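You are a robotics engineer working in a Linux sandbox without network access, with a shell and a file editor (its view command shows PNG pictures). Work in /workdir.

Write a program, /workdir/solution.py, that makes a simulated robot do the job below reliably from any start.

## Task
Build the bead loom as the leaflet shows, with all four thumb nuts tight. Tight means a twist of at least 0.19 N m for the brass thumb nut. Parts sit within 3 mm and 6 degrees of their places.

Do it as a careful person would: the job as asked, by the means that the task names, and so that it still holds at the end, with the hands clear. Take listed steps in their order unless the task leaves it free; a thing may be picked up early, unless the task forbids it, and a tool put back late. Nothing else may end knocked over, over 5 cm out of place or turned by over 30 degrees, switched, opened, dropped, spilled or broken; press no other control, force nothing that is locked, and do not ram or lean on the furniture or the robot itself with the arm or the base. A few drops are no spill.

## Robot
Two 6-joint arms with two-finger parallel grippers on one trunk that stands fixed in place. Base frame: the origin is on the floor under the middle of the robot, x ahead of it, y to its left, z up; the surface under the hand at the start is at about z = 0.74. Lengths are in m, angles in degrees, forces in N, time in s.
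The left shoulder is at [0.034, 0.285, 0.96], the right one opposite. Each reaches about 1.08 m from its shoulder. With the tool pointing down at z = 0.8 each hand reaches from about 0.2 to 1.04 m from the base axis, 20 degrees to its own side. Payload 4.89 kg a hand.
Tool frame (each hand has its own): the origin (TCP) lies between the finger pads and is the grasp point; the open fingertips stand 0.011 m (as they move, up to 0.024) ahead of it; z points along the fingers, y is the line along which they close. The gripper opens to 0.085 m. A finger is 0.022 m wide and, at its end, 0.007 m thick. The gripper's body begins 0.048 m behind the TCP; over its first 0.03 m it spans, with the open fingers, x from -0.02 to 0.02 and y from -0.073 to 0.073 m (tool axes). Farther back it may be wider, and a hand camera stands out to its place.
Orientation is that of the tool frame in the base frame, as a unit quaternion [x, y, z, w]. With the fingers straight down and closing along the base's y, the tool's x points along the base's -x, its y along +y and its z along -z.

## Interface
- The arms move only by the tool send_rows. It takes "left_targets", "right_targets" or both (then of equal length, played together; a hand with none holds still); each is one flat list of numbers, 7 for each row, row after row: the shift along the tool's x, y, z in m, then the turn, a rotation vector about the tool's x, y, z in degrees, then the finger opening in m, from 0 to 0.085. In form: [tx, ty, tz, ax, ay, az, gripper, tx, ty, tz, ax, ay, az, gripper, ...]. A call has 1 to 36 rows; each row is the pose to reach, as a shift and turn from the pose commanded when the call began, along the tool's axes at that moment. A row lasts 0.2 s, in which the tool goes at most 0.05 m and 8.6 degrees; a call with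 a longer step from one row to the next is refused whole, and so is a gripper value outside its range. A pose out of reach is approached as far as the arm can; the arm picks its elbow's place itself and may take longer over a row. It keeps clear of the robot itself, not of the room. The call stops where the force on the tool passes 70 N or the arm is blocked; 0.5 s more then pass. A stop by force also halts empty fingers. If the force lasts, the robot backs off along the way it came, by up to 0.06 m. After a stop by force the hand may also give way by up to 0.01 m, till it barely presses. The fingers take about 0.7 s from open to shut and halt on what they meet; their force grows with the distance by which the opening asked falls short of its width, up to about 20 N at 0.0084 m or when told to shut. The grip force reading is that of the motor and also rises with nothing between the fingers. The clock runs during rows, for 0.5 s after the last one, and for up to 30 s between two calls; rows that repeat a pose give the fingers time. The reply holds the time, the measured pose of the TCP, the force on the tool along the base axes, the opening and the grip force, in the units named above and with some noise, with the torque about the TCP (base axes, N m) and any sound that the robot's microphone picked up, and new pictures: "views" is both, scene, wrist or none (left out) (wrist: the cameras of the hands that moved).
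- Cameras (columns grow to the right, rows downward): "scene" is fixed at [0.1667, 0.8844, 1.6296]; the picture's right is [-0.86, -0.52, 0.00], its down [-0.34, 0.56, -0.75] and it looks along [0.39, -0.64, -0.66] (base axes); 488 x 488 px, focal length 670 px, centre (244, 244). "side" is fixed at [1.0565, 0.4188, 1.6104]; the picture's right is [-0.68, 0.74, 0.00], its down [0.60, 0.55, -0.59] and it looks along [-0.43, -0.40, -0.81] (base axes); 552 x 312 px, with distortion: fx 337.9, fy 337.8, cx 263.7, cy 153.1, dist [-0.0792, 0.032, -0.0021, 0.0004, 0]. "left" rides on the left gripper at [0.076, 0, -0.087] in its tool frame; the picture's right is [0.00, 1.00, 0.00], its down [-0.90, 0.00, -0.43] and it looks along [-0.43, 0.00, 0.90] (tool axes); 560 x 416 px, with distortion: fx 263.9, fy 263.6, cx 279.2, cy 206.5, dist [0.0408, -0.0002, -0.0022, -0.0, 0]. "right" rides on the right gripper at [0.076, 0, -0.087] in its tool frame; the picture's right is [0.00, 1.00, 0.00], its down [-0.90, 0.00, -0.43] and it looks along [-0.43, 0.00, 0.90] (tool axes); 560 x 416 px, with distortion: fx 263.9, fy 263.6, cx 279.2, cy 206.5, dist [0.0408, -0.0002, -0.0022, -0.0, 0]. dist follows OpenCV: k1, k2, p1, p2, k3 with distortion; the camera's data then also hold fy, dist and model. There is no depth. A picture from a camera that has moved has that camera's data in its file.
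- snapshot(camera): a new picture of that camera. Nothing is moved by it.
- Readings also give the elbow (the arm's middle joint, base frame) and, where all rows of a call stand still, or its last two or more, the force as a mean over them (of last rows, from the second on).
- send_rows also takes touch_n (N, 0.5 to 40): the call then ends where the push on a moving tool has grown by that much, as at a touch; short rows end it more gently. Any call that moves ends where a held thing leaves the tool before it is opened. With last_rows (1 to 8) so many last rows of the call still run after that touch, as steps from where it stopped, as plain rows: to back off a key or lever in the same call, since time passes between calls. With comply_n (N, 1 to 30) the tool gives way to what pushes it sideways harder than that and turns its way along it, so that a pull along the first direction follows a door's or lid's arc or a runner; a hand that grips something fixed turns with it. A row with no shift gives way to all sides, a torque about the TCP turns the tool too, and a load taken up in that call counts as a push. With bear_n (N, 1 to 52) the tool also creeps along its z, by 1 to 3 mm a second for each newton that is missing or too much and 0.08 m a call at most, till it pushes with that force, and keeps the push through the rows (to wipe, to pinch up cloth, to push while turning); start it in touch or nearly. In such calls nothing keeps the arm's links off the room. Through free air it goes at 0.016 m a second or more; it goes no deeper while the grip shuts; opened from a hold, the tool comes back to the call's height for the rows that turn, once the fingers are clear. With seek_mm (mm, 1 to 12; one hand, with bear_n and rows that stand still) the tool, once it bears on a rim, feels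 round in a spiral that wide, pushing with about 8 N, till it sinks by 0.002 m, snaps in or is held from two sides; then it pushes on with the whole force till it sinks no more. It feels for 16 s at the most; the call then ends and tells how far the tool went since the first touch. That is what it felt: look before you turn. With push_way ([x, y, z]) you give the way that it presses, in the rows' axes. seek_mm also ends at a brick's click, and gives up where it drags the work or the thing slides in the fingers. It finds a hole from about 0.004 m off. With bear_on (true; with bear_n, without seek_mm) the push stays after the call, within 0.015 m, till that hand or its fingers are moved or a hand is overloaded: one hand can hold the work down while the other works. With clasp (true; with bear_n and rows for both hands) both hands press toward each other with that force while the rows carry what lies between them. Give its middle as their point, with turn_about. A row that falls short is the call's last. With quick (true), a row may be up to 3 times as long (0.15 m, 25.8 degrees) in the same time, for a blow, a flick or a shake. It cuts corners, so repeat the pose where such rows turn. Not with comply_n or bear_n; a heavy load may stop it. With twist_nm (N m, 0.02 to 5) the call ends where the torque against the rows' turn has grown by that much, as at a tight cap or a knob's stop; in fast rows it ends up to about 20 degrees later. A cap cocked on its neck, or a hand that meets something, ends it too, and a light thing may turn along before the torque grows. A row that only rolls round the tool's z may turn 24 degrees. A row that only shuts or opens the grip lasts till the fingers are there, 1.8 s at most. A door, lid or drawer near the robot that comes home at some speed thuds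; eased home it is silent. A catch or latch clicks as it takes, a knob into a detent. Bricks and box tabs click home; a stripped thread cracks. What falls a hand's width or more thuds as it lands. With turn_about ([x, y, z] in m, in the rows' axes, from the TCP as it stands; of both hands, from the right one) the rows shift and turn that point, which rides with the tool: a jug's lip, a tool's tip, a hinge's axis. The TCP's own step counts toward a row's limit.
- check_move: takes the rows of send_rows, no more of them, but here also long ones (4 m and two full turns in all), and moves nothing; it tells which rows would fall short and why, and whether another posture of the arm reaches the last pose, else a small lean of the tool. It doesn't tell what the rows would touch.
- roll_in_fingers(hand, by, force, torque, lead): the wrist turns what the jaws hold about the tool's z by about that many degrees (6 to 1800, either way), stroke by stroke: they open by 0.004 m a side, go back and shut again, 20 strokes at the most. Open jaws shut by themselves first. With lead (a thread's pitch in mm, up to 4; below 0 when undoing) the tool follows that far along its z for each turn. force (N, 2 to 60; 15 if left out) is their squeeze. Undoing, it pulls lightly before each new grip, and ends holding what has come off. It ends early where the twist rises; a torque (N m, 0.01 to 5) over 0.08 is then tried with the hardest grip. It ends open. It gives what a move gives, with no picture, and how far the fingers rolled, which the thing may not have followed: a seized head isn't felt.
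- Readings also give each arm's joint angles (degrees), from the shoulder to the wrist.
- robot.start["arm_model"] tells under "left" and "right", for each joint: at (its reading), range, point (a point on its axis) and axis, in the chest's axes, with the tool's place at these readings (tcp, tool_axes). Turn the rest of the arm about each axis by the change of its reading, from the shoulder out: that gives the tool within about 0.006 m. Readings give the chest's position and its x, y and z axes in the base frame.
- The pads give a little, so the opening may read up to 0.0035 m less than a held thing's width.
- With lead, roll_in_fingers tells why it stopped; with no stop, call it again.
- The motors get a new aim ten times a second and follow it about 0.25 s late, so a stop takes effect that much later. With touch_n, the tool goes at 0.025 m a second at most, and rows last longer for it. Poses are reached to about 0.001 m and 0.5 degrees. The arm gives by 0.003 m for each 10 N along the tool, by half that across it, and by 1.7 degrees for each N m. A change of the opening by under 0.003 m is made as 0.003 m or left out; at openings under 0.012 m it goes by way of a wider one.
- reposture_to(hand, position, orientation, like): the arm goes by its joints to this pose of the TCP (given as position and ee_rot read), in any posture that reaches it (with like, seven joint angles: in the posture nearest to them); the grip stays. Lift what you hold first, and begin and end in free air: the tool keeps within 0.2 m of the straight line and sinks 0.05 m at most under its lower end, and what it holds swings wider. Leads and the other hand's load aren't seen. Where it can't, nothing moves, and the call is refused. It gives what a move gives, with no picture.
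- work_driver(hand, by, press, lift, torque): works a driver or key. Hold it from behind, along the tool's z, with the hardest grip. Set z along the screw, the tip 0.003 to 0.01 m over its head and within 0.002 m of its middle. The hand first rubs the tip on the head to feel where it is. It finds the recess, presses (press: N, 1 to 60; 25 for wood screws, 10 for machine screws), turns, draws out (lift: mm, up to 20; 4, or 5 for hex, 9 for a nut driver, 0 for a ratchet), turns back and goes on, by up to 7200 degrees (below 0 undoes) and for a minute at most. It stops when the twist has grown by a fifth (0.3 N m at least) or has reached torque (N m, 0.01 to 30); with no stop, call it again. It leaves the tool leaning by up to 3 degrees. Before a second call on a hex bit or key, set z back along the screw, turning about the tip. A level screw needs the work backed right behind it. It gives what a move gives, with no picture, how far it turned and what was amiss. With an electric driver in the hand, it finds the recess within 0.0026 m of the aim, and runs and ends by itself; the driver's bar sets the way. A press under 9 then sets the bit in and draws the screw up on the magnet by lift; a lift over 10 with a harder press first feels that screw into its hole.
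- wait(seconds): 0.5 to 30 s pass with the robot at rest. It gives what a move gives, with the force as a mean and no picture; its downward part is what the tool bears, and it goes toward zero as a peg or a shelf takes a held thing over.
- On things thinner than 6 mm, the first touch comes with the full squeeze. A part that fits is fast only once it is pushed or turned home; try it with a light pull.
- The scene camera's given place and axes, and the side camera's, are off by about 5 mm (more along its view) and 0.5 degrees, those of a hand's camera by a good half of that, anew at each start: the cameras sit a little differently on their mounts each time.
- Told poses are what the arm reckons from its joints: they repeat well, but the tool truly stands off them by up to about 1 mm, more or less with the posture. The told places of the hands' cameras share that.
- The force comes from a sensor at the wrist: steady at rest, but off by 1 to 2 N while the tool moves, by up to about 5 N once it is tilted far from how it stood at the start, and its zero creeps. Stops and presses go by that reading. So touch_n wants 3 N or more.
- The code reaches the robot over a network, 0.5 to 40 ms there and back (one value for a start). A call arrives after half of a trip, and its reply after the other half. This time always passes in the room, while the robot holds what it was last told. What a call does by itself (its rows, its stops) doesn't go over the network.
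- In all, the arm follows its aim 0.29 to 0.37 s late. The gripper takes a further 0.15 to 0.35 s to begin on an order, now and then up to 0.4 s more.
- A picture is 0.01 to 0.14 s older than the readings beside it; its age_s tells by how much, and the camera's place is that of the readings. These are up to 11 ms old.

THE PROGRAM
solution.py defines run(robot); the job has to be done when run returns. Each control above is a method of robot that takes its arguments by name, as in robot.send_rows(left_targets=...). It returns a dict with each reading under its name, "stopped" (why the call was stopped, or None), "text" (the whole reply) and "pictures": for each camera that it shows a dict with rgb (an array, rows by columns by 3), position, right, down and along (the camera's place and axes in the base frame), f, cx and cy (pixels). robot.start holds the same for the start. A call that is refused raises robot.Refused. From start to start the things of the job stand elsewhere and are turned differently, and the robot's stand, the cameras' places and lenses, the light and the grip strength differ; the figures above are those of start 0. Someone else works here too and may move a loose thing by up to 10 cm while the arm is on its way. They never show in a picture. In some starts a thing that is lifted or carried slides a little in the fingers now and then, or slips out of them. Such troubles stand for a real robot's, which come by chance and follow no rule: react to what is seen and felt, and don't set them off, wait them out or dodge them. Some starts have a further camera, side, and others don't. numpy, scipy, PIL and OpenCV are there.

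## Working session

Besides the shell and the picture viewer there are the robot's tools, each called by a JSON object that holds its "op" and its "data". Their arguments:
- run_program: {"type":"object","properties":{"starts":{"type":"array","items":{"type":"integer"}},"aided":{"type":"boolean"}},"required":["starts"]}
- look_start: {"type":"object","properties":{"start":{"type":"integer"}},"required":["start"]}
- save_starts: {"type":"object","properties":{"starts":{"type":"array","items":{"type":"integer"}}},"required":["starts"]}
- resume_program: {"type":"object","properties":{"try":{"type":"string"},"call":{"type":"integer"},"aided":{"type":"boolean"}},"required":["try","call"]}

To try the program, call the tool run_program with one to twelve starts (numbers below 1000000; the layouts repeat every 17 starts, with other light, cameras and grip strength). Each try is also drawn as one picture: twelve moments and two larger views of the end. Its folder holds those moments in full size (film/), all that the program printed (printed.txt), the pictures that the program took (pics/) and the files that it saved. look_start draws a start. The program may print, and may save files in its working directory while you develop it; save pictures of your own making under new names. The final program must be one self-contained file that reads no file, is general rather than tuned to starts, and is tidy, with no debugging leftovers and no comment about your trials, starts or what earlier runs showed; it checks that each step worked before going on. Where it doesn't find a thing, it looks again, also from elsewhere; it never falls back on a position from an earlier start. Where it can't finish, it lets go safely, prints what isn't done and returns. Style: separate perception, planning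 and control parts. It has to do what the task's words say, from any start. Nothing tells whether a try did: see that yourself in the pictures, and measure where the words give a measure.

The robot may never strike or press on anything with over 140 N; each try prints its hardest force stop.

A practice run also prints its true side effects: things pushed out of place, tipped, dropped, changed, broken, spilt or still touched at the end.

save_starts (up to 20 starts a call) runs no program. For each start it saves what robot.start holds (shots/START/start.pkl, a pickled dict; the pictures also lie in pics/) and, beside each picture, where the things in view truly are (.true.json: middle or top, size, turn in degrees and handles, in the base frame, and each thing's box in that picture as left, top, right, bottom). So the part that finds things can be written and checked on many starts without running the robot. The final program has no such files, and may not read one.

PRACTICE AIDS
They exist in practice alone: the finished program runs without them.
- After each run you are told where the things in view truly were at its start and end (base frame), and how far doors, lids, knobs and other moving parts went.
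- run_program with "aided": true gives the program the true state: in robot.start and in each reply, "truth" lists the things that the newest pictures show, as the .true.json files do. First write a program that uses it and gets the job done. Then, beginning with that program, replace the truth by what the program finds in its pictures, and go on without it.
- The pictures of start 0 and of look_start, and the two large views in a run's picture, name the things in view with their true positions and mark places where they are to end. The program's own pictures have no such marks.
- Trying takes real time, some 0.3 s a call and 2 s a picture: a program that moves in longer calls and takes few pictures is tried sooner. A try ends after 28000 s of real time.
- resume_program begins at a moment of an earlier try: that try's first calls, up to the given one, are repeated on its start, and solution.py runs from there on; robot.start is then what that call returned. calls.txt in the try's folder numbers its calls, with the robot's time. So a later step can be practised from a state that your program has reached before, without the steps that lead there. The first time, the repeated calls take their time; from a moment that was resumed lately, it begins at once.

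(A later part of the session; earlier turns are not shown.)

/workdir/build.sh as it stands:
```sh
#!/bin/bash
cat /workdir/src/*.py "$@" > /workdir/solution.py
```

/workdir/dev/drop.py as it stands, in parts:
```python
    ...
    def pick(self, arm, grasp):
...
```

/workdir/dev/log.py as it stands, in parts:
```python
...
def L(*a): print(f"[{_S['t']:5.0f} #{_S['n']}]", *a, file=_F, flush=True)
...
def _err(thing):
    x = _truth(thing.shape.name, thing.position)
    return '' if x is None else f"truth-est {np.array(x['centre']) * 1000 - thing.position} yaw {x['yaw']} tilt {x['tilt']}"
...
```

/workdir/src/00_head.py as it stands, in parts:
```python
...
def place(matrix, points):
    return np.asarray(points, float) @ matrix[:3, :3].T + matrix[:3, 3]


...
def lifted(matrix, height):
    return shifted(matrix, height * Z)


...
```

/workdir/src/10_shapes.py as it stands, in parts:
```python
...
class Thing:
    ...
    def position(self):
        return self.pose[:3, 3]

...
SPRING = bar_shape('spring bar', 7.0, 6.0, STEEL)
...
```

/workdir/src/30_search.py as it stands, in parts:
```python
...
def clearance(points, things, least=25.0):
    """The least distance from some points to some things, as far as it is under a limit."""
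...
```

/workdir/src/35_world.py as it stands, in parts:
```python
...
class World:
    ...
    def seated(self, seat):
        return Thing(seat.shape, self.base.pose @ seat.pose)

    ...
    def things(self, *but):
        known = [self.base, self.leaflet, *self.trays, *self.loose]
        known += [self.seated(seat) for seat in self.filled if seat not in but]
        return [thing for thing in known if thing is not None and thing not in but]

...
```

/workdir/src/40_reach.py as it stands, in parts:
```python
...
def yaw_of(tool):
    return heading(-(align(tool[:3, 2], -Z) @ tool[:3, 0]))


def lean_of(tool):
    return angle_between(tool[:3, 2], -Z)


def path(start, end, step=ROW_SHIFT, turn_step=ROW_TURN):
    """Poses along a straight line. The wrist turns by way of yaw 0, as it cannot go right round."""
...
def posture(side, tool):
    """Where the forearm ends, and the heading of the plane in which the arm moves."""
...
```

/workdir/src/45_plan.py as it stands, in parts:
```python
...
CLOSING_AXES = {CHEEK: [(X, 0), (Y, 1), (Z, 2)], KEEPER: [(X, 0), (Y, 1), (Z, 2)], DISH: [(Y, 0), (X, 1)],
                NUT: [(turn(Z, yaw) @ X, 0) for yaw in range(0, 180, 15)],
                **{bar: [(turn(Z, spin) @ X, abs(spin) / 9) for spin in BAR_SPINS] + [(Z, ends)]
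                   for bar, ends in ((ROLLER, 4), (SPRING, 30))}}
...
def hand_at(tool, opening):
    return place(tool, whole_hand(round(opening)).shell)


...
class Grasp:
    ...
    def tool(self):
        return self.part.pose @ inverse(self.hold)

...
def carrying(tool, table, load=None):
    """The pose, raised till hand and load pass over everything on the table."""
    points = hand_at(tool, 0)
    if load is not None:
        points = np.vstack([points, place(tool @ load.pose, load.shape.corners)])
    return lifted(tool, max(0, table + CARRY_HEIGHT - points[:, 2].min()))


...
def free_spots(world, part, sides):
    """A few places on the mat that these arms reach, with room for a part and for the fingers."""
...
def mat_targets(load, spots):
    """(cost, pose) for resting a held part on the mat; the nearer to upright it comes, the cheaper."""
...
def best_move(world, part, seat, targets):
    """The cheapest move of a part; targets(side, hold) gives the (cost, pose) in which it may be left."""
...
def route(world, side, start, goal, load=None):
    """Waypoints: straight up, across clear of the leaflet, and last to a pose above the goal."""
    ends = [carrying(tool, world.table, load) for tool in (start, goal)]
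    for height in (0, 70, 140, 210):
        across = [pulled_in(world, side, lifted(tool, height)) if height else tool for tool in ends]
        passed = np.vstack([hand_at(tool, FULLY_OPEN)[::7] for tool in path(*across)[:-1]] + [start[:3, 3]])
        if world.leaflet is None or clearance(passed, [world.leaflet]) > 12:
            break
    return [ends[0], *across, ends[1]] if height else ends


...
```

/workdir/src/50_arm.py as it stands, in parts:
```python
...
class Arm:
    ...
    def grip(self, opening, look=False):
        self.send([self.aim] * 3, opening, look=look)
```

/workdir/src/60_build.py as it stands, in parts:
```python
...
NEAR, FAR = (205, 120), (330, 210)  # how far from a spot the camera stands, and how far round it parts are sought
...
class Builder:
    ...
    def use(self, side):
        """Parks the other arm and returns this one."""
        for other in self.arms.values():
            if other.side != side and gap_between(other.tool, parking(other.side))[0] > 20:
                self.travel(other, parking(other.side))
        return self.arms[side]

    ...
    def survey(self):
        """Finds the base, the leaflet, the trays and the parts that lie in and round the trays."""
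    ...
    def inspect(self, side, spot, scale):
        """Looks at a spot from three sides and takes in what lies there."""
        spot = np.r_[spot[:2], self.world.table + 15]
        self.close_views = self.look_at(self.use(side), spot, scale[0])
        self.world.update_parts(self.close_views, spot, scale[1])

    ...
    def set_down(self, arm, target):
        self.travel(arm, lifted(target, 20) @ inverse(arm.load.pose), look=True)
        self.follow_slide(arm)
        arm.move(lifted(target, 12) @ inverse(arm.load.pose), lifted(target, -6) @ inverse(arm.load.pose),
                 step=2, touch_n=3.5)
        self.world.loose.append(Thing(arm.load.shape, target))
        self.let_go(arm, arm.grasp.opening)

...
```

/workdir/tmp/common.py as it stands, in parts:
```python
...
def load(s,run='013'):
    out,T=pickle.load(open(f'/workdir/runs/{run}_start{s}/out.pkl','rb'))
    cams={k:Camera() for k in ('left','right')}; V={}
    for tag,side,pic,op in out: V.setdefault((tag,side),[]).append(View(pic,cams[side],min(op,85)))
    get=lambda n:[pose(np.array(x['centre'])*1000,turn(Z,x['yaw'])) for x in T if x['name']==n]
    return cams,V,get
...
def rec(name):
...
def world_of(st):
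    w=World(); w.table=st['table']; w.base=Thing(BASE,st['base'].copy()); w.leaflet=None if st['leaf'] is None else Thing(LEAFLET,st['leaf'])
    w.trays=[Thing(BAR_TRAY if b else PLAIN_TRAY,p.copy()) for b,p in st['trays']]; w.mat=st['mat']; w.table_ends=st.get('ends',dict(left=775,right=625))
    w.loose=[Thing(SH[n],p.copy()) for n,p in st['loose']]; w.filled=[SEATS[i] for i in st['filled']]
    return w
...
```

View /workdir/runs/019_start26/film.png

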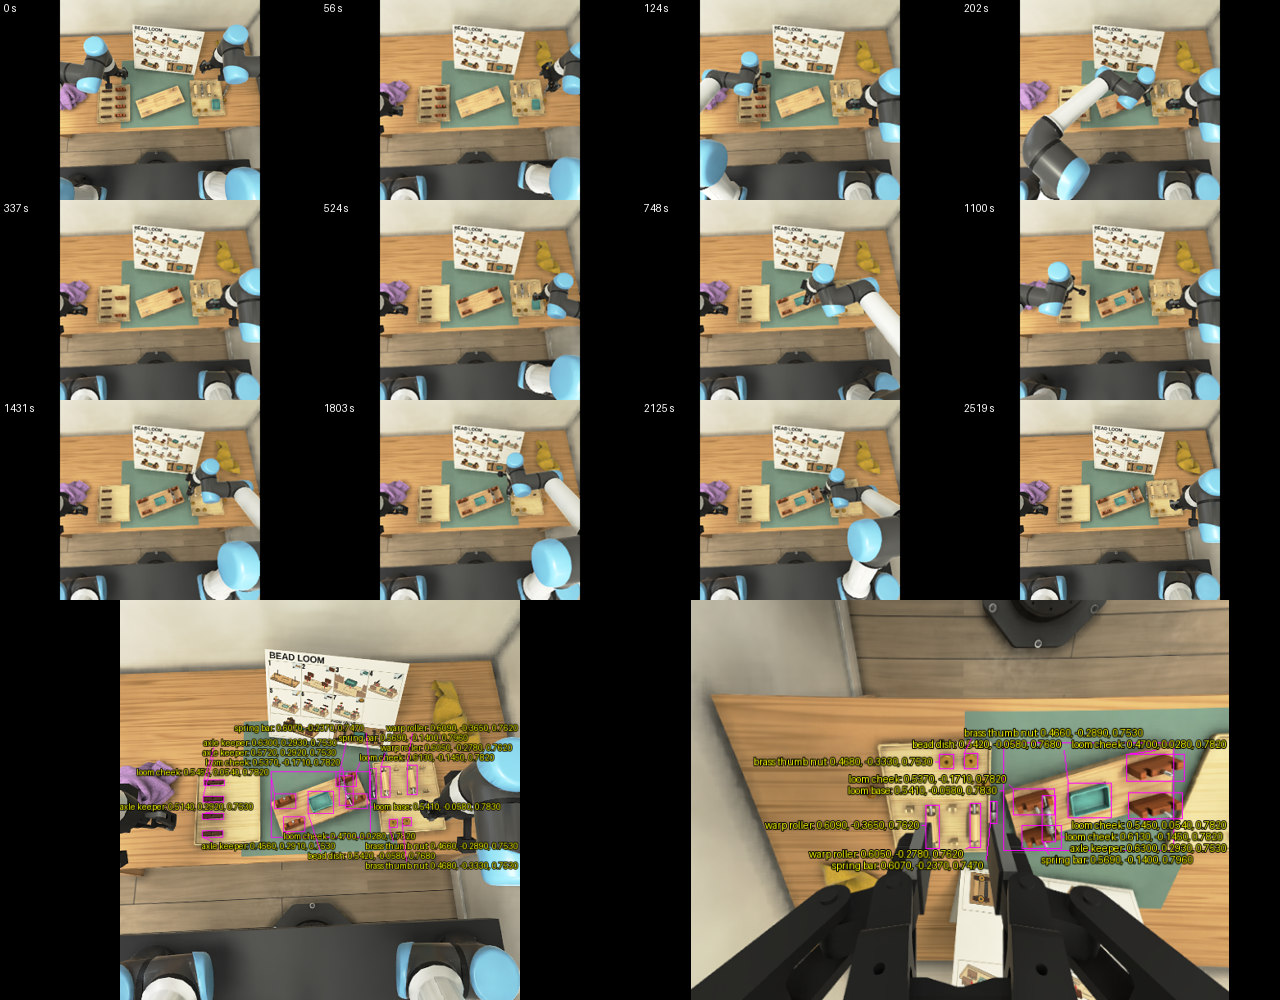

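```bash
cd /workdir && cat src/10_shapes.py | sed -n '95,290p'
```

```text
        self.shape, self.pose = shape, where

    @property
    def position(self):
        return self.pose[:3, 3]

    @property
    def tilt(self):
        """The angle from the way up that it has in the loom."""
        return angle_between(self.pose[:3, :3] @ self.shape.up, Z)

    def distance(self, points):
        return self.shape.distance(place(inverse(self.pose), points))


UP, DOWN, OUT, IN = (0, 1), (0, -1), (1, 0), (-1, 0)

BASE_TOP, POCKET_FLOOR, RECESS_FLOOR, STUD_TOP = 23.0, 19.0, 19.0, 86.0
STUDS = [(x, y) for x in (-105.0, 105.0) for y in (-40.0, 40.0)]
NOTCH_OFFSET, NOTCH_DEPTH, AXLE_RADIUS = 19.0, 12.0, 3.0
TRAY_FLOOR, TRAY_RIM = 6.0, 13.0


def base_shape():
    edges = [frame_edges(150, 60, BASE_TOP, UP, OUT, 6),
             frame_edges(36, 26, BASE_TOP, UP, IN, 4, kind=HOLLOW)]
    edges += [frame_edges(32.6, 7.6, BASE_TOP, UP, IN, 3.5, at=stud, kind=HOLLOW) for stud in STUDS]
    lands = [(36, -32, 150, 32), (36, -60, 72.4, 60), (137.6, -60, 150, 60), (-150, 47.6, 150, 60), (-40, 26, 40, 60)]
    studs = [Cylinder(3, POCKET_FLOOR, STUD_TOP, at) for at in STUDS]
    solids = [Box((-150, -60, 0), (150, 60, POCKET_FLOOR))] + studs
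    for a in (-1, 1):
        solids += [Box((a * x, a * y, 0), (a * far_x, a * far_y, BASE_TOP)) for x, y, far_x, far_y in lands]
    return Shape('loom base', solids, edges, [(Cylinder(3, STUD_TOP - 14, STUD_TOP - 2, at), PLAIN) for at in STUDS],
                 opaque=[Box((-150, -60, 0), (150, 60, BASE_TOP))] + studs)


def cheek_shape():
    floor, inner, outer = 23 - NOTCH_DEPTH, NOTCH_OFFSET - 3.4, NOTCH_OFFSET + 3.4
    edges = [frame_edges(30.5, 5.5, -23, DOWN, (1, -1), 3), frame_edges(32, 7, -21.5, (1, -1), OUT, 3),
             upright_edges(32, 7, -21.5, 22.4, 3)]
    edges += [ring_edge(3.3, 23 * up, (0, up), IN, 14, kind=HOLLOW) for up in (-1, 1)]
    for a, b in itertools.product((-1, 1), repeat=2):
        for start, end in ((0, inner - 1.5), (outer + 1.5, 32)):
            edges.append(straight_edge((a * start, b * 7, 22.4), (a * end, b * 7, 22.4), b * Y, b * Y + Z, 2.5))
            edges.append(straight_edge((a * start, b * 6.4, 23), (a * end, b * 6.4, 23), Z, b * Y + Z, 2.5))
        edges.append(straight_edge((a * inner, b * 7, floor), (a * outer, b * 7, floor), Z, b * Y, 2.5))
        wall, facing = a * (NOTCH_OFFSET + b * 3.4), -a * b * X
        edges += [straight_edge((wall, y, floor), (wall, y, 21.5), facing, y * Y, 2.5) for y in (-7, 7)]
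        edges.append(straight_edge((wall, -6.4, 21.5), (wall, 6.4, 21.5), facing, facing + Z, 2.5))
        lip = wall + a * b * 1.5
        edges.append(straight_edge((lip, -6.4, 23), (lip, 6.4, 23), Z, facing + Z, 2.5))
    for a in (-1, 1):
        edges.append(straight_edge((a * 32, -6.4, 22.4), (a * 32, 6.4, 22.4), a * X, a * X + Z, 2.5))
        edges.append(straight_edge((a * 31.4, -6.4, 23), (a * 31.4, 6.4, 23), Z, a * X + Z, 2.5))
    solids = [Box((-32, -7, -23), (32, 7, floor)), Box((-inner, -7, floor), (inner, 7, 23))]
    solids += [Box((a * outer, -7, floor), (a * 32, 7, 23)) for a in (-1, 1)]
    body = Box((-32, -7, -23), (32, 7, 23))
    return Shape('cheek', solids, edges, material='red wood', coloured=[body], body=body)


def keeper_shape():
    edges = [upright_edges(32, 7, -1.5, 6.5, 2.5)]
    for z, up in ((7.5, 1), (-2.5, -1)):
        edges.append(ring_edge(3.3, z, (0, up), IN, 14, kind=HOLLOW))
        for a in (-1, 1):
            edges += [straight_edge((-32, a * 7, z - up), (32, a * 7, z - up), a * Y, a * Y + up * Z, 2.5),
                      straight_edge((-32, a * 6, z), (32, a * 6, z), up * Z, a * Y + up * Z, 2.5),
                      straight_edge((a * 32, -6, z), (a * 32, 6, z), up * Z, a * X, 2.0)]
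    solids = [Box((-32, -7, -2.5), (32, 7, 7.5))]
    for lug in (-NOTCH_OFFSET, NOTCH_OFFSET):
        edges += [frame_edges(2.4, 6, -7.5, DOWN, OUT, 2.5, at=(lug, 0)),
                  upright_edges(3, 6.3, -6.5, -2.5, 2.5, at=(lug, 0))]
        solids.append(Box((lug - 3, -6.5, -7.5), (lug + 3, 6.5, -2.5)))
    return Shape('keeper', solids, edges, material='dark wood')


def nut_shape():
    edges = [turned_edges([(11.4, -3), (12.2, -2.2), (12.2, 6.2), (11.4, 7)], 30),
             ring_edge(6.0, -7, DOWN, OUT, 14)]
    edges += [ring_edge(3.55, 7 * up, (0, up), IN, 14, kind=HOLLOW) for up in (-1, 1)]
    solids = [Cylinder(12.2, -3, 7), Cylinder(6.0, -7, -3)]
    return Shape('nut', solids, edges, [(Cylinder(12.2, -2.5, 6.5), PLAIN)], 'brass')


def bar_shape(name, radius, seen, kind, coloured=None):
    """Shiny steel mirrors its surroundings along its outline, and so is seen thinner than it is."""
    body = turned_edges([(seen - 2, -32), (seen, -30), (seen, 30), (seen - 2, 32)], round(2.2 * radius), kind)
    tips = [ring_edge(2.7, 51.6 * end, (0, end), OUT, 10, STEEL) for end in (-1, 1)]
    flanks = [(Cylinder(seen, -29, 29), kind), (Cylinder(2.7, 33, 51), STEEL), (Cylinder(2.7, -51, -33), STEEL)]
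    solids = [Cylinder(radius, -32, 32), Cylinder(AXLE_RADIUS, -52, 52)]
    return Shape(name, solids, [body] + tips, flanks, 'steel', coloured, [Cylinder(seen, -32, 32), solids[1]], up=Y)


def dish_shape():
    edges = [frame_edges(35, 25, 8, UP, OUT, 3, corner=5), frame_edges(32, 22, 8.7, UP, IN, 3, corner=3, kind=HOLLOW),
             frame_edges(34, 24, -6.8, DOWN, OUT, 3, corner=5)]
    solids = [Box((-35, -25, -9), (35, 25, -6))]
    for a in (-1, 1):
        solids += [Box((a * 32, -25, -9), (a * 35, 25, 9)), Box((-35, a * 22, -9), (35, a * 25, 9))]
    body = Box((-35, -25, -9), (35, 25, 9))
    return Shape('dish', solids, edges, material='teal', coloured=[body], body=body)


def tray_shape(cradles=()):
    half_x, half_y = 125, 105
    edges = [frame_edges(half_x - 0.5, half_y - 0.5, TRAY_RIM - 0.8, UP, OUT, 6, corner=6),
             frame_edges(half_x - 3.7, half_y - 3.7, TRAY_RIM - 0.8, UP, IN, 6, corner=6, kind=HOLLOW)]
    solids = [Box((-half_x, -half_y, -20), (half_x, half_y, TRAY_FLOOR))]
    for a in (-1, 1):
        solids += [Box((a * (half_x - 4), -half_y, 0), (a * half_x, half_y, TRAY_RIM)),
                   Box((-half_x, a * (half_y - 4), 0), (half_x, a * half_y, TRAY_RIM))]
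    for x, y in cradles:
        solids.append(Box((x - 4, y - 8.5, 0), (x + 4, y + 8.5, 19)))
        for a in (-1, 1):
            solids.append(Box((x - 4, y + a * 4.2, 19), (x + 4, y + a * 8.5, 25.5)))
            edges.append(frame_edges(4, 2.15, 25.5, UP, OUT, 3, at=(x, y + a * 6.35)))
    return Shape('tray', solids, edges)


BASE, CHEEK, KEEPER, NUT, DISH = base_shape(), cheek_shape(), keeper_shape(), nut_shape(), dish_shape()
ROLLER = bar_shape('roller', 11.0, 11.0, PLAIN, [Cylinder(AXLE_RADIUS, 34, 52), Cylinder(AXLE_RADIUS, -52, -34)])
SPRING = bar_shape('spring bar', 7.0, 6.0, STEEL)
BARS = (ROLLER, SPRING)
PLAIN_TRAY, BAR_TRAY = tray_shape(), tray_shape(list(itertools.product((8.3, 92.3), (-60.7, -16.6, 27.5, 71.5))))
LEAFLET = Shape('leaflet', [Box((0, -212, 0), (260, 212, 300))])
LEAFLET_LEAN = 31.0
TABLE = Shape('table', [Box((-2000, -2000, -100), (2000, 2000, 0))])


class Seat:
    """A part's place in the base's frame.

    The part meets what guides it in at `entry` above it, and does not ride on a rim while under `leeway` above it.
    """

    def __init__(self, shape, position, entry):
        self.shape, self.pose, self.entry = shape, pose(position, align(shape.up, Z)), entry
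        self.leeway = 4.2 if shape in BARS else 2.8


CHEEK_TOP = POCKET_FLOOR + 46
AXLE_HEIGHT, KEEPER_TOP = CHEEK_TOP - NOTCH_DEPTH + AXLE_RADIUS, CHEEK_TOP + 10
SEATS = (  # in the leaflet's order
    [Seat(CHEEK, (*stud, CHEEK_TOP - 23), STUD_TOP - POCKET_FLOOR) for stud in STUDS]
    + [Seat(DISH, (0, 0, RECESS_FLOOR + 9), BASE_TOP - RECESS_FLOOR)]
    + [Seat(SPRING, (end * (105 - NOTCH_OFFSET), 0, AXLE_HEIGHT), 16) for end in (-1, 1)]
    + [Seat(ROLLER, (end * (105 + NOTCH_OFFSET), 0, AXLE_HEIGHT), 20) for end in (-1, 1)]
    + [Seat(KEEPER, (*stud, KEEPER_TOP - 7.5), STUD_TOP - CHEEK_TOP) for stud in STUDS]
    + [Seat(NUT, (*stud, KEEPER_TOP + 7), STUD_TOP - KEEPER_TOP) for stud in STUDS])


# The hand, in its tool frame.

CAMERA_MOUNT = pose((76.3, -0.1, -86.65), turn(Y, -25.49) @ turn(Z, 90))
FULLY_OPEN = 85.0


def fingertip(opening):
    """How far the fingertips stand ahead of the TCP; they swing forward as they close."""
    link, lever = 58.8, 37.6
    return 10.7 + math.sqrt(link ** 2 - (lever - (FULLY_OPEN - opening) / 2) ** 2) - math.sqrt(link ** 2 - lever ** 2)


@functools.lru_cache(200)
def hand_shape(opening):
    tip, gap = fingertip(opening), opening / 2
    solids = [Box((-20, -45, -140), (20, 45, -55))]
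    for a in (-1, 1):
        solids += [Box((-11, a * gap, tip - 37.5), (11, a * (gap + 6.6), tip - 3)),
                   Box((-8, a * gap, tip - 6), (8, a * (gap + 6.6), tip)),
                   Box((-8, a * (gap + 6.6), tip - 40), (8, a * (gap + 13.5), tip - 6)),
                   Box((-14, a * (gap + 0.5), tip - 60), (14, a * (gap + 20), tip - 37)),
                   Box((-20, a * (0.75 * gap + 1), tip - 110), (20, a * (gap + 31), tip - 46)),
                   Box((-20, a * (gap + 31), tip - 110), (20, a * (gap + 48), tip - 58))]
    return Shape('hand', solids)


@functools.cache
def whole_hand(opening):
    """The hand with its wrist and camera."""
    behind = [Box((-40, -40, -290), (40, 40, -78)), Box((40, -46, -125), (100, 46, -74))]
    return Shape('hand', hand_shape(opening).solids + behind)


def pads_shape(opening):
    """The edges of the finger pads that the hand's own camera sees."""
    tip, gap, edges = fingertip(opening), opening / 2, []
    for a in (-1, 1):
        edges += [straight_edge((-11, a * gap, tip - 30), (-11, a * gap, tip - 5), -X, -a * Y, 2),
                  straight_edge((-6, a * gap, tip), (6, a * gap, tip), Z, -a * Y, 2),
                  straight_edge((11, a * (gap + 6.55), tip - 36), (11, a * (gap + 6.55), tip - 5), X, a * Y, 2.5),
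                  straight_edge((11, a * (gap + 1.45), tip - 36), (11, a * (gap + 1.45), tip - 5), X, X, 2.5),
                  straight_edge((11, a * (gap + 1), tip - 37.4), (11, a * (gap + 7), tip - 37.4), X, -Z, 1.2),
                  straight_edge((10.1, a * (gap + 0.3), tip - 2.1), (10.1, a * (gap + 6.6), tip - 2.1), X, Z, 1.0)]
    return Shape('pads', [Box((-1, -1, 100), (1, 1, 101))], edges)
```

```bash
cd /workdir && grep -v '   \.' runs/019_start19/log.txt | grep -B22 -A6 'base has moved' | cut -c1-200; echo ------; grep -v '   \.' runs/019_start24/log.txt | grep -E -B4 'did not close' | cut -c1-200
```

```text
[  723 #213] DROP spring bar row 2 of 8
[  726 #214] SETBACK the spring bar slipped [ 728.5 -375.5  873.3]
[  742 #221]  inspect [ 728.5 -375.5] 210 missing [] 67s
[  781 #224]  inspect [ 737.7 -457.6] 120 missing [] 11s
[  781 #224] PLAN 5 spring bar right seat cost 0.9 lean 0 w 14 open 28 yaw 70 tilt 8->0 endlean 0 at [ 738.2 -456.4  757.4] truth-est [-1.2  0.4 -0.4] yaw -21.0 tilt 13
[  795 #227]  hover True [ 0.   0.1 -0. ] 0.68
[  800 #229]  held  [ 0.  -0.2  1. ] pitch -0.6 0.41->0.47 w 13.5 truth-est [-1.1  0.3 -0.4] yaw -22.0 tilt 13
[  807 #232]  held  [-0.   0.1  0.9] pitch -1.3 0.36->0.37 w 13.5 truth-est [-1.1  0.2  0.5] yaw -92.0 tilt 11
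[  820 #236]  inserted 1.0 in 6 calls
[  837 #243]  SEATED 5 True 0.62 [0.3 1.8 0.3] truth-est [-0.3  0.7  0.9] yaw -92.0 tilt 0
[  854 #246]  inspect [ 756.3 -273. ] 120 missing [] 22s
[  854 #246] PLAN 6 spring bar left mat cost 36.5 lean -45 w 14 open 28 yaw -159 tilt 0->18 endlean 45 at [ 756.2 -273.4  759.1] truth-est [-1.2  0.4 -0.1] yaw -75.0 tilt 79
[  887 #250]  hover True [-0.  -0.1  0. ] 0.57
[  892 #252]  held  [-8.  -0.2  5.9] pitch -4.9 0.15->0.20 w 14.0 truth-est [-0.2 -0.5 -0.1] yaw -75.0 tilt 80
[  906 #256]  held  [ 3.   0.1 -3.3] pitch -8.9 0.20->0.22 w 14.0 truth-est [-1.1 -0.1  5.7] yaw 22.0 tilt 96
[  910 #257]  stop [-71.9 161.1   7.9] yaw 44.9 F [-3.3 -0.2  3.5] Tz 0.3 w 13.5  the force on the tool changed by as much as was a
[  928 #263]  inspect [ 565. -135.] 120 missing [] 8s
[  928 #263] PLAN 6 spring bar right seat cost 1.5 lean 0 w 14 open 28 yaw 45 tilt 0->0 endlean 0 at [ 565.4 -134.9  747.4] truth-est [-0.4  0.9 -0.4] yaw -45.0 tilt 101
[  940 #266]  hover True [-0.1 -0.1 -0. ] 0.55
[  946 #268]  held  [-0.6 -0.2  0.5] pitch 1.1 0.33->0.38 w 13.5 truth-est [-0.5  0.2 -0.4] yaw -45.0 tilt 99
[  953 #271]  held  [-0.   0.2  1.5] pitch -2.2 0.46->0.49 w 13.5 truth-est [-0.9  0.4 -0.6] yaw -89.0 tilt 99
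[  953 #271]  track False 1 [0. 0. 0.] 0.00 0.13
[  953 #271] SETBACK the base has moved None
[  994 #285]  inspect [ 705.9 -366.7] 210 missing ['spring bar'] 37s
[ 1039 #289]  inspect [758.2 254.2] 210 missing ['spring bar'] 6s
[ 1039 #289] survey [710.8 -69.3 739.1] 80.6 bias [ 0.1 -0.2 -1.4] trays 2 ends 715.0 725.0 missing ['spring bar']
[ 1056 #292]  held  [-0.6  0.   4.8] pitch -2.0 0.31->0.40 w 13.5 truth-est [-0.6  0.9 -2.3] yaw -90.0 tilt 102
[ 1060 #293]  stop [ 59.4 158.   10.7] yaw -0.0 F [0.3 0.  0.6] Tz 0.01 w 13.5  the force on the tool changed by as much as was a
[ 1078 #299]  inspect [565.  15.] 120 missing [] 6s
------
[  615 #192]  SEATED 5 True 0.63 [1.1 1.2 1. ] truth-est [0.5 0.3 1.4] yaw 102.0 tilt 157
[  631 #195]  inspect [ 762.4 -226.7] 120 missing [] 14s
[  631 #195] PLAN 6 spring bar right mat cost 41.2 lean 0 w 64 open 78 yaw -81 tilt 0->0 endlean 0 at [ 762.5 -226.3  745.5] truth-est [ 0.5 -0.7  1.5] yaw -81.0 tilt 73
[  658 #198]  hover True [ 0.2 -0.5  0. ] 0.53
[  666 #202] SETBACK the fingers did not close on the spring bar [ 762.8 -226.8  745.5]
[  678 #207]  inspect [ 762.8 -226.8] 210 missing [] 48s
[  716 #210]  inspect [ 758.4 -226.8] 120 missing [] 34s
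[  716 #210] PLAN 6 spring bar right mat cost 40.4 lean 0 w 64 open 78 yaw -81 tilt 0->0 endlean 0 at [ 758.3 -226.8  745.5] truth-est [-0.3 -0.2  1.5] yaw -81.0 tilt 79
[  746 #213]  hover True [ 0.2 -0.2  0. ] 0.42
[  755 #217] SETBACK the fingers did not close on the spring bar [ 758.4 -227.1  745.5]
--
[  805 #225]  inspect [ 751.5 -228. ] 120 missing [] 10s
[  805 #225] PLAN 6 spring bar right mat cost 40.4 lean 0 w 64 open 78 yaw -81 tilt 0->0 endlean 0 at [ 751.3 -228.   745.6] truth-est [-0.3 -0.   1.4] yaw -81.0 tilt 79
[  828 #228]  hover True [ 0.2 -0.  -0. ] 0.36
[  834 #230]  stop [-163.2   37.9   34.6] yaw -81.4 F [1.  0.1 2.4] Tz -0.02 w 50.3  the held thing left the tool; the commanded pose 
[  838 #232] SETBACK the fingers did not close on the spring bar [ 751.5 -228.   745.6]
```

```bash
cd /workdir && cat src/40_reach.py; ls runs/019_start19/film; sed -n '244,260p' runs/019_start19/calls.txt | cut -c1-250
```

```text
# ============================================================================ planning: what the arms reach

ROW_SHIFT, ROW_TURN = 45.0, 8.0
LONGEST_STRETCH, WRIST_RANGE, FARTHEST_INWARD, LOWEST_WRIST = 795.0, 160.0, 52.0, 860.0
FOREARM_ROOM, HAND_ROOM = 65.0, 110.0


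def facing(yaw, lean=0.0):
    """Fingers down, leaning away from the camera; at yaw 0 the camera is on the robot's side."""
    return turn(Z, yaw) @ turn(Y, -lean) @ np.diag([-1.0, 1.0, -1.0])


def yaw_of(tool):
    return heading(-(align(tool[:3, 2], -Z) @ tool[:3, 0]))


def lean_of(tool):
    return angle_between(tool[:3, 2], -Z)


def path(start, end, step=ROW_SHIFT, turn_step=ROW_TURN):
    """Poses along a straight line. The wrist turns by way of yaw 0, as it cannot go right round."""
    yaws = yaw_of(start), yaw_of(end)
    leans = [tool[:3, :3] @ facing(yaw).T for tool, yaw in zip((start, end), yaws)]
    leans = [Rotation.from_matrix(lean).as_rotvec() for lean in leans]
    degrees = math.hypot(yaws[1] - yaws[0], math.degrees(np.linalg.norm(leans[1] - leans[0])))
    count = math.ceil(max(gap_between(start, end)[0] / step, degrees / turn_step, 1))
    return [pose(start[:3, 3] + share * (end[:3, 3] - start[:3, 3]),
                 Rotation.from_rotvec(leans[0] + share * (leans[1] - leans[0])).as_matrix()
                 @ facing(yaws[0] + share * (yaws[1] - yaws[0]))) for share in np.arange(1, count + 1) / count]


def shoulder(side):
    return np.array([60.0, 420.0 * SIDES[side], 960.0])


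def posture(side, tool):
    """Where the forearm ends, and the heading of the plane in which the arm moves."""
    wrist = tool[:3, 3] - 242 * tool[:3, 2] - shoulder(side)
    aside = math.degrees(math.asin(min(1.0, 134 / max(math.hypot(*wrist[:2]), 1.0))))
    plane = heading(wrist) + SIDES[side] * aside
    across = turn(Z, plane) @ Y
    return shoulder(side) + wrist - (wrist @ across) * across - 100 * unit(np.cross(tool[:3, 2], across)), plane


def spare_reach(side, tool):
    return LONGEST_STRETCH - np.linalg.norm(posture(side, tool)[0] - shoulder(side))


def spare_room(world, side, tool):
    """How much farther out to its side the arm may go: a wall may stand at the table's end."""
    outermost = max(SIDES[side] * posture(side, tool)[0][1] + FOREARM_ROOM, SIDES[side] * tool[1, 3] + HAND_ROOM)
    return world.table_ends[side] - outermost


def reachable(world, side, tool):
    joint, plane = posture(side, tool)
    return (spare_reach(side, tool) > 0 and abs(yaw_of(tool) - plane) < WRIST_RANGE and abs(yaw_of(tool)) < 170
            and -SIDES[side] * plane < FARTHEST_INWARD and joint[2] > LOWEST_WRIST
            and spare_room(world, side, tool) > 0)


def nearer_side(spot):
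    return min(SIDES, key=lambda side: np.linalg.norm(spot - shoulder(side)))


def parking(side):
    return pose((400, 310 * SIDES[side], 1130), facing(0))


def pulled_in(world, side, tool):
    """The pose, moved away from the table's end and toward the shoulder as far as it takes to reach it."""
    while spare_room(world, side, tool) < 5:
        tool = shifted(tool, -5 * SIDES[side] * Y)
    while spare_reach(side, tool) < 10:
        tool = shifted(tool, 10 * unit((shoulder(side) - tool[:3, 3]) * (1, 1, 0)))
    return tool


def viewpoint(spot, distance, yaw, lean=0.0):
    """The hand's pose that puts a spot in the middle of what its camera sees beside the fingers."""
    rotation = facing(yaw, lean)
    return pose(spot - rotation @ (distance * turn(Y, -12) @ Z + CAMERA_MOUNT[:3, 3]), rotation)
00_0s.png
01_59s.png
02_141s.png
03_207s.png
04_327s.png
05_506s.png
06_816s.png
07_1084s.png
08_1346s.png
09_1587s.png
10_1952s.png
11_2343s.png
244 846.6 s send_rows
245 850.2 s send_rows
246 853.9 s send_rows
247 876.2 s send_rows
248 878.3 s send_rows
249 883.6 s send_rows
250 886.6 s send_rows
251 890.0 s send_rows
252 891.9 s send_rows
253 894.0 s send_rows
254 899.7 s send_rows
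255 901.6 s send_rows
256 905.8 s send_rows
257 909.6 s send_rows
258 911.2 s send_rows
259 913.1 s send_rows
260 917.4 s send_rows
```

```bash
cd /workdir && cat tmp/common.py; ls runs/019_start19/pics | sed -n '1,5p'; ls runs/019_start19/pics | grep -E '^(24[0-9]|25[0-9]|26[0-9]).*png'
```

```text
import pickle, sys, glob, json, time
sys.path.insert(0,'/workdir/tmp'); from mont import mont
for f in sorted(glob.glob('/workdir/src/*.py')): exec(compile(open(f).read(),f,'exec'))
np.set_printoptions(precision=2,suppress=True,linewidth=170)
def draw(view,things,others=(),box=None,z=3,pad=12,hand=True):
    E=[Edges(t,view,([view.hand] if hand else [])+[o for o in others if o is not t]).measure(2) for t in things]
    uv=np.vstack([e.pixels for e in E]+[view.project(np.array([t.position for t in things]))])
    if box is None: box=np.r_[np.clip(uv.min(0)-pad,0,view.size-20),np.maximum(uv.max(0)+pad,20)].astype(int)
    box=np.array(box)
    im=cv2.resize(view.rgb[box[1]:box[3],box[0]:box[2],::-1],None,fx=z,fy=z,interpolation=cv2.INTER_CUBIC)
    for e in E:
        for p,a in zip((e.pixels-box[:2]+.5)*z-.5,e.agreement()): cv2.circle(im,(int(p[0]*16),int(p[1]*16)),int(8+3*z),(0,255,0) if a>.5 else (255,0,255),-1,cv2.LINE_AA,4)
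    return im
def truth(s,name): return [pose(np.array(t['centre'])*1000,turn(Z,t['yaw'])) for t in json.load(open(f'/workdir/shots/{s}/pics/000_side.true.json'))['things'] if t['name']==name]
STARTS=(0,2,3,5,7,9,10,12,13,15)
def load(s,run='013'):
    out,T=pickle.load(open(f'/workdir/runs/{run}_start{s}/out.pkl','rb'))
    cams={k:Camera() for k in ('left','right')}; V={}
    for tag,side,pic,op in out: V.setdefault((tag,side),[]).append(View(pic,cams[side],min(op,85)))
    get=lambda n:[pose(np.array(x['centre'])*1000,turn(Z,x['yaw'])) for x in T if x['name']==n]
    return cams,V,get
def loadcal(s):
    cams,V,get=load(s); r=pickle.load(open('/workdir/tmp/cal.pkl','rb'))[s]
    for k in cams: cams[k].error,cams[k].cast=r[k][:2]
    return cams,V,get,Thing(BASE,r['right'][2])
def ortho(v,F,hx,hy,z,step=0.5):
    P=np.stack(np.meshgrid(np.arange(-hx,hx+step/2,step),np.arange(hy,-hy-step/2,-step),[z]),-1)[:,:,0]
    return sample(v.rgb[:,:,::-1].astype(np.float32),v.project(place(F,P))).astype(np.uint8)
SH={s.name:s for s in (CHEEK,KEEPER,NUT,DISH,ROLLER,SPRING)}
def rec(name):
    f=open(f'/workdir/runs/{name}/rec.pkl','rb'); R=[]
    try:
        while True: r=pickle.load(f); R+=r if isinstance(r,list) else [r]
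    except (EOFError,pickle.UnpicklingError): pass
    for tag,n,vs,T,k in R:
        V=[]
        for side,p,op,err,bias,cast in vs:
            c=Camera(); c.error,c.bias,c.cast=err,bias,cast
            v=View({**p,'rgb':cv2.imdecode(p['rgb'],-1)},c,op); v.side=side; V.append(v)
        yield tag,n,V,T,k
def world_of(st):
    w=World(); w.table=st['table']; w.base=Thing(BASE,st['base'].copy()); w.leaflet=None if st['leaf'] is None else Thing(LEAFLET,st['leaf'])
    w.trays=[Thing(BAR_TRAY if b else PLAIN_TRAY,p.copy()) for b,p in st['trays']]; w.mat=st['mat']; w.table_ends=st.get('ends',dict(left=775,right=625))
    w.loose=[Thing(SH[n],p.copy()) for n,p in st['loose']]; w.filled=[SEATS[i] for i in st['filled']]
    return w
def pics(run,side,first,count,cam=None,openings=None):
    import os
    fs=sorted(f for f in os.listdir(f'/workdir/runs/{run}/pics') if f.endswith(side+'.json') and not f.startswith('000'))[first:first+count]
    cam=cam or Camera(); V=[]
    for i,f in enumerate(fs):
        p=json.load(open(f'/workdir/runs/{run}/pics/{f}')); p['rgb']=cv2.imread(f'/workdir/runs/{run}/pics/{f[:-4]}png')[:,:,::-1].copy()
        V.append(View(p,cam,openings[i] if openings else 85.0))
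    return V
000_left.json
000_left.png
000_right.json
000_right.png
000_scene.json
243_right.png
244_right.png
245_right.png
246_right.png
248_right.png
249_right.png
253_right.png
255_right.png
263_right.png
264_right.png
265_right.png
266_right.png
268_right.png
269_right.png
```

```bash
cd /workdir && cat > tmp/v1.py <<'E'
exec(open('/workdir/tmp/common.py').read())
ims=[]
for tag,n,V,T,k in rec('019_start19'):
    if 243<=n<=271:
        b=[t for t in T if t['name']=='loom base']
        print(tag,n,V[-1].side,b and (b[0]['centre'],b[0]['yaw']), 'tool',V[-1].tool[:3,3], f'yaw {yaw_of(V[-1].tool):.0f}', 'joint',posture(V[-1].side,V[-1].tool))
        if n in (246,250,252,256): ims.append(V[-1].rgb[:,:,::-1])
cv2.imwrite('tmp/m.png',np.vstack([np.hstack(ims[:2]),np.hstack(ims[2:4])]))
E
OMP_NUM_THREADS=1 python tmp/v1.py
```

```text
seated 243 right ([0.728, -0.069, 0.783], -92.0) tool [ 719.44 -142.99  913.08] yaw 120 joint (array([ 662.35, -326.38, 1157.89]), 8.834417765942586)
inspect 246 right ([0.728, -0.069, 0.783], -92.0) tool [ 760.83 -285.46  872.02] yaw -70 joint (array([ 654.95, -384.73, 1105.31]), 3.39257995849243)
hover 250 left ([0.728, -0.069, 0.783], -92.0) tool [ 733.57 -259.33  814.87] yaw -159 joint (array([592.92, -98.57, 912.7 ]), -44.218286041659354)
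held 252 left ([0.728, -0.069, 0.783], -92.0) tool [ 735.57 -271.88  778.73] yaw -159 joint (array([ 596.11, -111.52,  876.95]), -44.75395384827797)
held 256 left ([0.71, -0.069, 0.783], -99.0) tool [ 577.7  -121.99  786.85] yaw 45 joint (array([664.59, 159.18, 992.79]), -23.335036576351946)
inspect 263 right ([0.71, -0.069, 0.783], -99.0) tool [ 557.91 -123.48  871.89] yaw 120 joint (array([ 512.  , -313.13, 1115.12]), 13.302626099485634)
hover 266 right ([0.71, -0.069, 0.783], -99.0) tool [ 564.94 -134.58  805.01] yaw 45 joint (array([ 506.71, -290.48, 1047.28]), 16.16962241047515)
held 268 right ([0.71, -0.069, 0.783], -99.0) tool [ 565.71 -135.    767.62] yaw 45 joint (array([ 507.48, -290.56, 1009.97]), 16.132671999858566)
held 271 right ([0.71, -0.069, 0.783], -99.0) tool [730.47  16.83 846.29] yaw -2 joint (array([ 691.3 , -146.3 , 1087.95]), 23.439596016122188)
track 271 right ([0.71, -0.069, 0.783], -99.0) tool [730.47  16.83 846.29] yaw -2 joint (array([ 691.3 , -146.3 , 1087.95]), 23.439596016122188)
```

View /workdir/tmp/m.png

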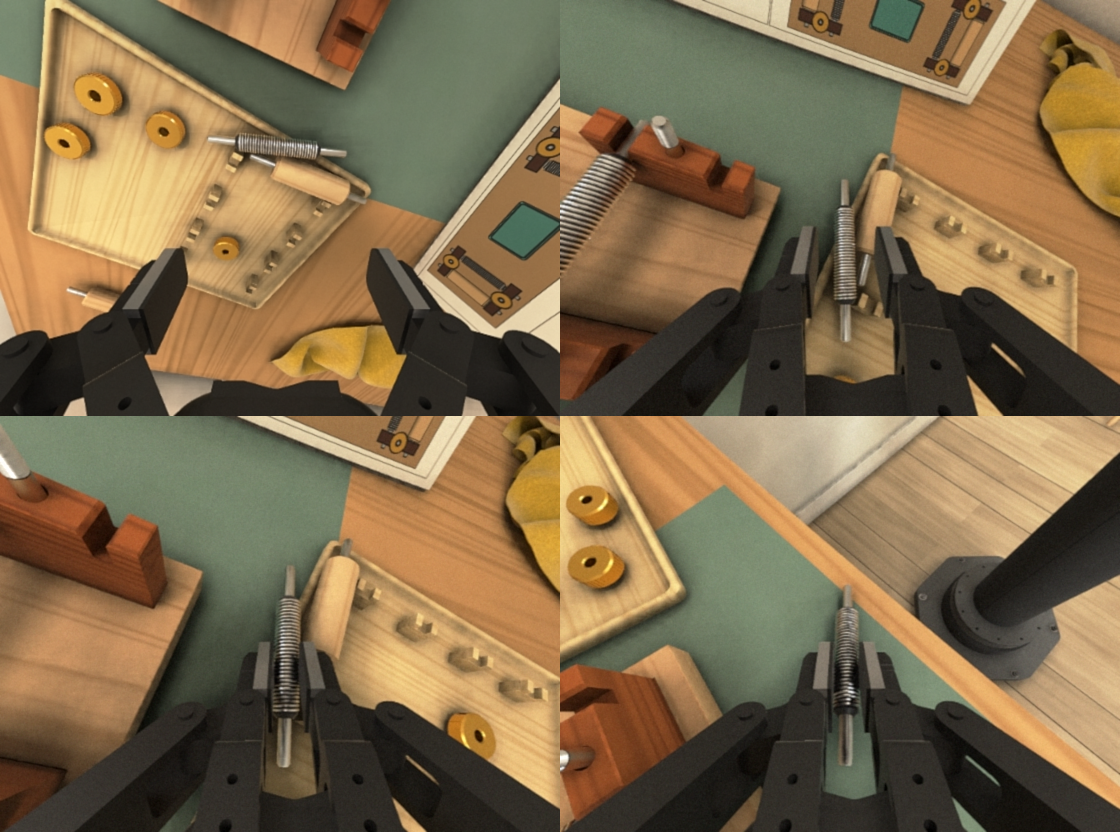

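```bash
cd /workdir && cat > tmp/v2.py <<'E'
exec(open('/workdir/tmp/common.py').read())
R={}
for tag,n,V,T,k in rec('019_start19'):
    if n in (250,252,256): R[n]=(V[-1].tool.copy(),k)
    if n>256: break
w=world_of(R[250][1]['state']); load=Thing(SPRING,R[252][1]['load'][1])
a,b=lifted(R[252][0],20),R[256][0]
way=route(w,'left',a,b,load)
for t in path(way[0],way[1]):
    P=place(t@load.pose,SPRING.shell); H=hand_at(t,14); j=posture('left',t)[0]
    print(t[:3,3],f'yaw {yaw_of(t):.0f} lean {lean_of(t):.0f} load low {P[:,2].min()-w.table:.0f} hand low {H[:,2].min()-w.table:.0f} clear {clearance(P,w.things()[:1]+[w.seated(s) for s in w.filled]):.0f} joint',j)
E
OMP_NUM_THREADS=1 python tmp/v2.py
```

```text
[ 729.93 -266.53  870.86] yaw -152 lean 45 load low 102 hand low 105 clear 25 joint [ 595.81 -100.32  979.98]
[ 724.29 -261.18  870.91] yaw -144 lean 42 load low 98 hand low 104 clear 25 joint [595.93 -89.16 990.37]
[ 718.65 -255.82  870.95] yaw -137 lean 40 load low 93 hand low 103 clear 25 joint [ 596.45  -78.06 1000.2 ]
[ 713.02 -250.47  870.99] yaw -130 lean 37 load low 88 hand low 103 clear 25 joint [ 597.33  -66.99 1009.46]
[ 707.38 -245.12  871.03] yaw -122 lean 35 load low 82 hand low 103 clear 23 joint [ 598.53  -55.98 1018.16]
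[ 701.74 -239.76  871.07] yaw -115 lean 32 load low 77 hand low 104 clear 18 joint [ 600.01  -45.02 1026.29]
[ 696.1  -234.41  871.12] yaw -108 lean 30 load low 72 hand low 104 clear 20 joint [ 601.76  -34.11 1033.86]
[ 690.46 -229.06  871.16] yaw -101 lean 28 load low 68 hand low 104 clear 25 joint [ 603.74  -23.28 1040.86]
[ 684.82 -223.7   871.2 ] yaw -93 lean 25 load low 65 hand low 103 clear 18 joint [ 605.92  -12.52 1047.3 ]
[ 679.19 -218.35  871.24] yaw -86 lean 24 load low 62 hand low 104 clear 5 joint [ 608.28   -1.84 1053.19]
[ 673.55 -213.    871.29] yaw -79 lean 22 load low 60 hand low 104 clear -3 joint [ 610.8     8.73 1058.53]
[ 667.91 -207.64  871.33] yaw -72 lean 21 load low 58 hand low 105 clear 1 joint [ 613.45   19.19 1063.33]
[ 662.27 -202.29  871.37] yaw -64 lean 20 load low 58 hand low 106 clear 12 joint [ 616.21   29.52 1067.59]
[ 656.63 -196.94  871.41] yaw -57 lean 19 load low 58 hand low 106 clear 20 joint [ 619.07   39.71 1071.34]
[ 650.99 -191.58  871.45] yaw -50 lean 19 load low 59 hand low 105 clear 25 joint [ 622.01   49.75 1074.59]
[ 645.36 -186.23  871.5 ] yaw -42 lean 20 load low 60 hand low 105 clear 25 joint [ 625.01   59.61 1077.34]
[ 639.72 -180.88  871.54] yaw -35 lean 20 load low 62 hand low 104 clear 25 joint [ 628.06   69.29 1079.61]
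[ 634.08 -175.52  871.58] yaw -28 lean 22 load low 65 hand low 104 clear 25 joint [ 631.15   78.77 1081.43]
[ 628.44 -170.17  871.62] yaw -21 lean 23 load low 69 hand low 105 clear 25 joint [ 634.28   88.03 1082.81]
[ 622.8  -164.82  871.67] yaw -13 lean 25 load low 73 hand low 104 clear 25 joint [ 637.44   97.06 1083.76]
[ 617.16 -159.46  871.71] yaw -6 lean 27 load low 77 hand low 104 clear 25 joint [ 640.64  105.84 1084.31]
[ 611.53 -154.11  871.75] yaw 1 lean 29 load low 82 hand low 104 clear 25 joint [ 643.86  114.36 1084.47]
[ 605.89 -148.76  871.79] yaw 9 lean 32 load low 87 hand low 104 clear 25 joint [ 647.13  122.61 1084.25]
[ 600.25 -143.4   871.83] yaw 16 lean 34 load low 92 hand low 104 clear 25 joint [ 650.46  130.56 1083.68]
[ 594.61 -138.05  871.88] yaw 23 lean 37 load low 97 hand low 105 clear 25 joint [ 653.84  138.21 1082.77]
[ 588.97 -132.7   871.92] yaw 30 lean 39 load low 100 hand low 107 clear 25 joint [ 657.32  145.54 1081.5 ]
[ 583.33 -127.34  871.96] yaw 38 lean 42 load low 102 hand low 108 clear 25 joint [ 660.89  152.53 1079.9 ]
[ 577.7  -121.99  872.  ] yaw 45 lean 45 load low 105 hand low 110 clear 25 joint [ 664.59  159.18 1077.95]
```

```bash
cd /workdir && python - <<'E'
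p='src/45_plan.py'
s=open(p).read()
old='''    for height in (0, 70, 140, 210):
        across'''
new='''    dip = max(carrying(tool, world.table, load)[2, 3] - tool[2, 3] for tool in path(*ends))
    for height in np.arange(0, 211, 70) + dip * (dip > 8):
        across'''
assert old in s
s=s.replace(old,new)
open(p,'w').write(s)
E
cat > dev/e9.py <<'E'
# ---- experiment: spring end grip
def run(robot):
    global pad_places
    b = _S['b'] = Builder(robot); b.survey(); w = b.world
    CLOSING_AXES[SPRING] = [(Z, 0)]; old = pad_places
    for bite in (4.5, 5.5, 7, 4.5, 5.5, 7):
        pad_places = lambda part, axis, lean, depth, length: [(abs(lean), 0, bite)]
        try:
            part = min((p for p in w.loose if p.shape is SPRING), key=lambda p: p.position[2])
            b.inspect('right', part.position, NEAR)
            part = min((p for p in w.loose if p.shape is SPRING), key=lambda p: np.linalg.norm(p.position - part.position))
            spots = free_spots(w, part, ['right'])
            m = best_move(w, part, None, lambda side, hold: mat_targets(Thing(part.shape, hold), spots) if side == 'right' else [])
            L('TRY', bite, m.cost, part.position, _err(part)); arm = b.use('right'); _S['v'] = 1
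            b.pick(arm, m.grasp); b.set_down(arm, m.target); L('OK', bite)
        except Setback as e:
            arm.load = None; arm.grip(78)
        _S['v'] = 0
E
./build.sh dev/log.py dev/e9.py
```

```text
(no output)
```

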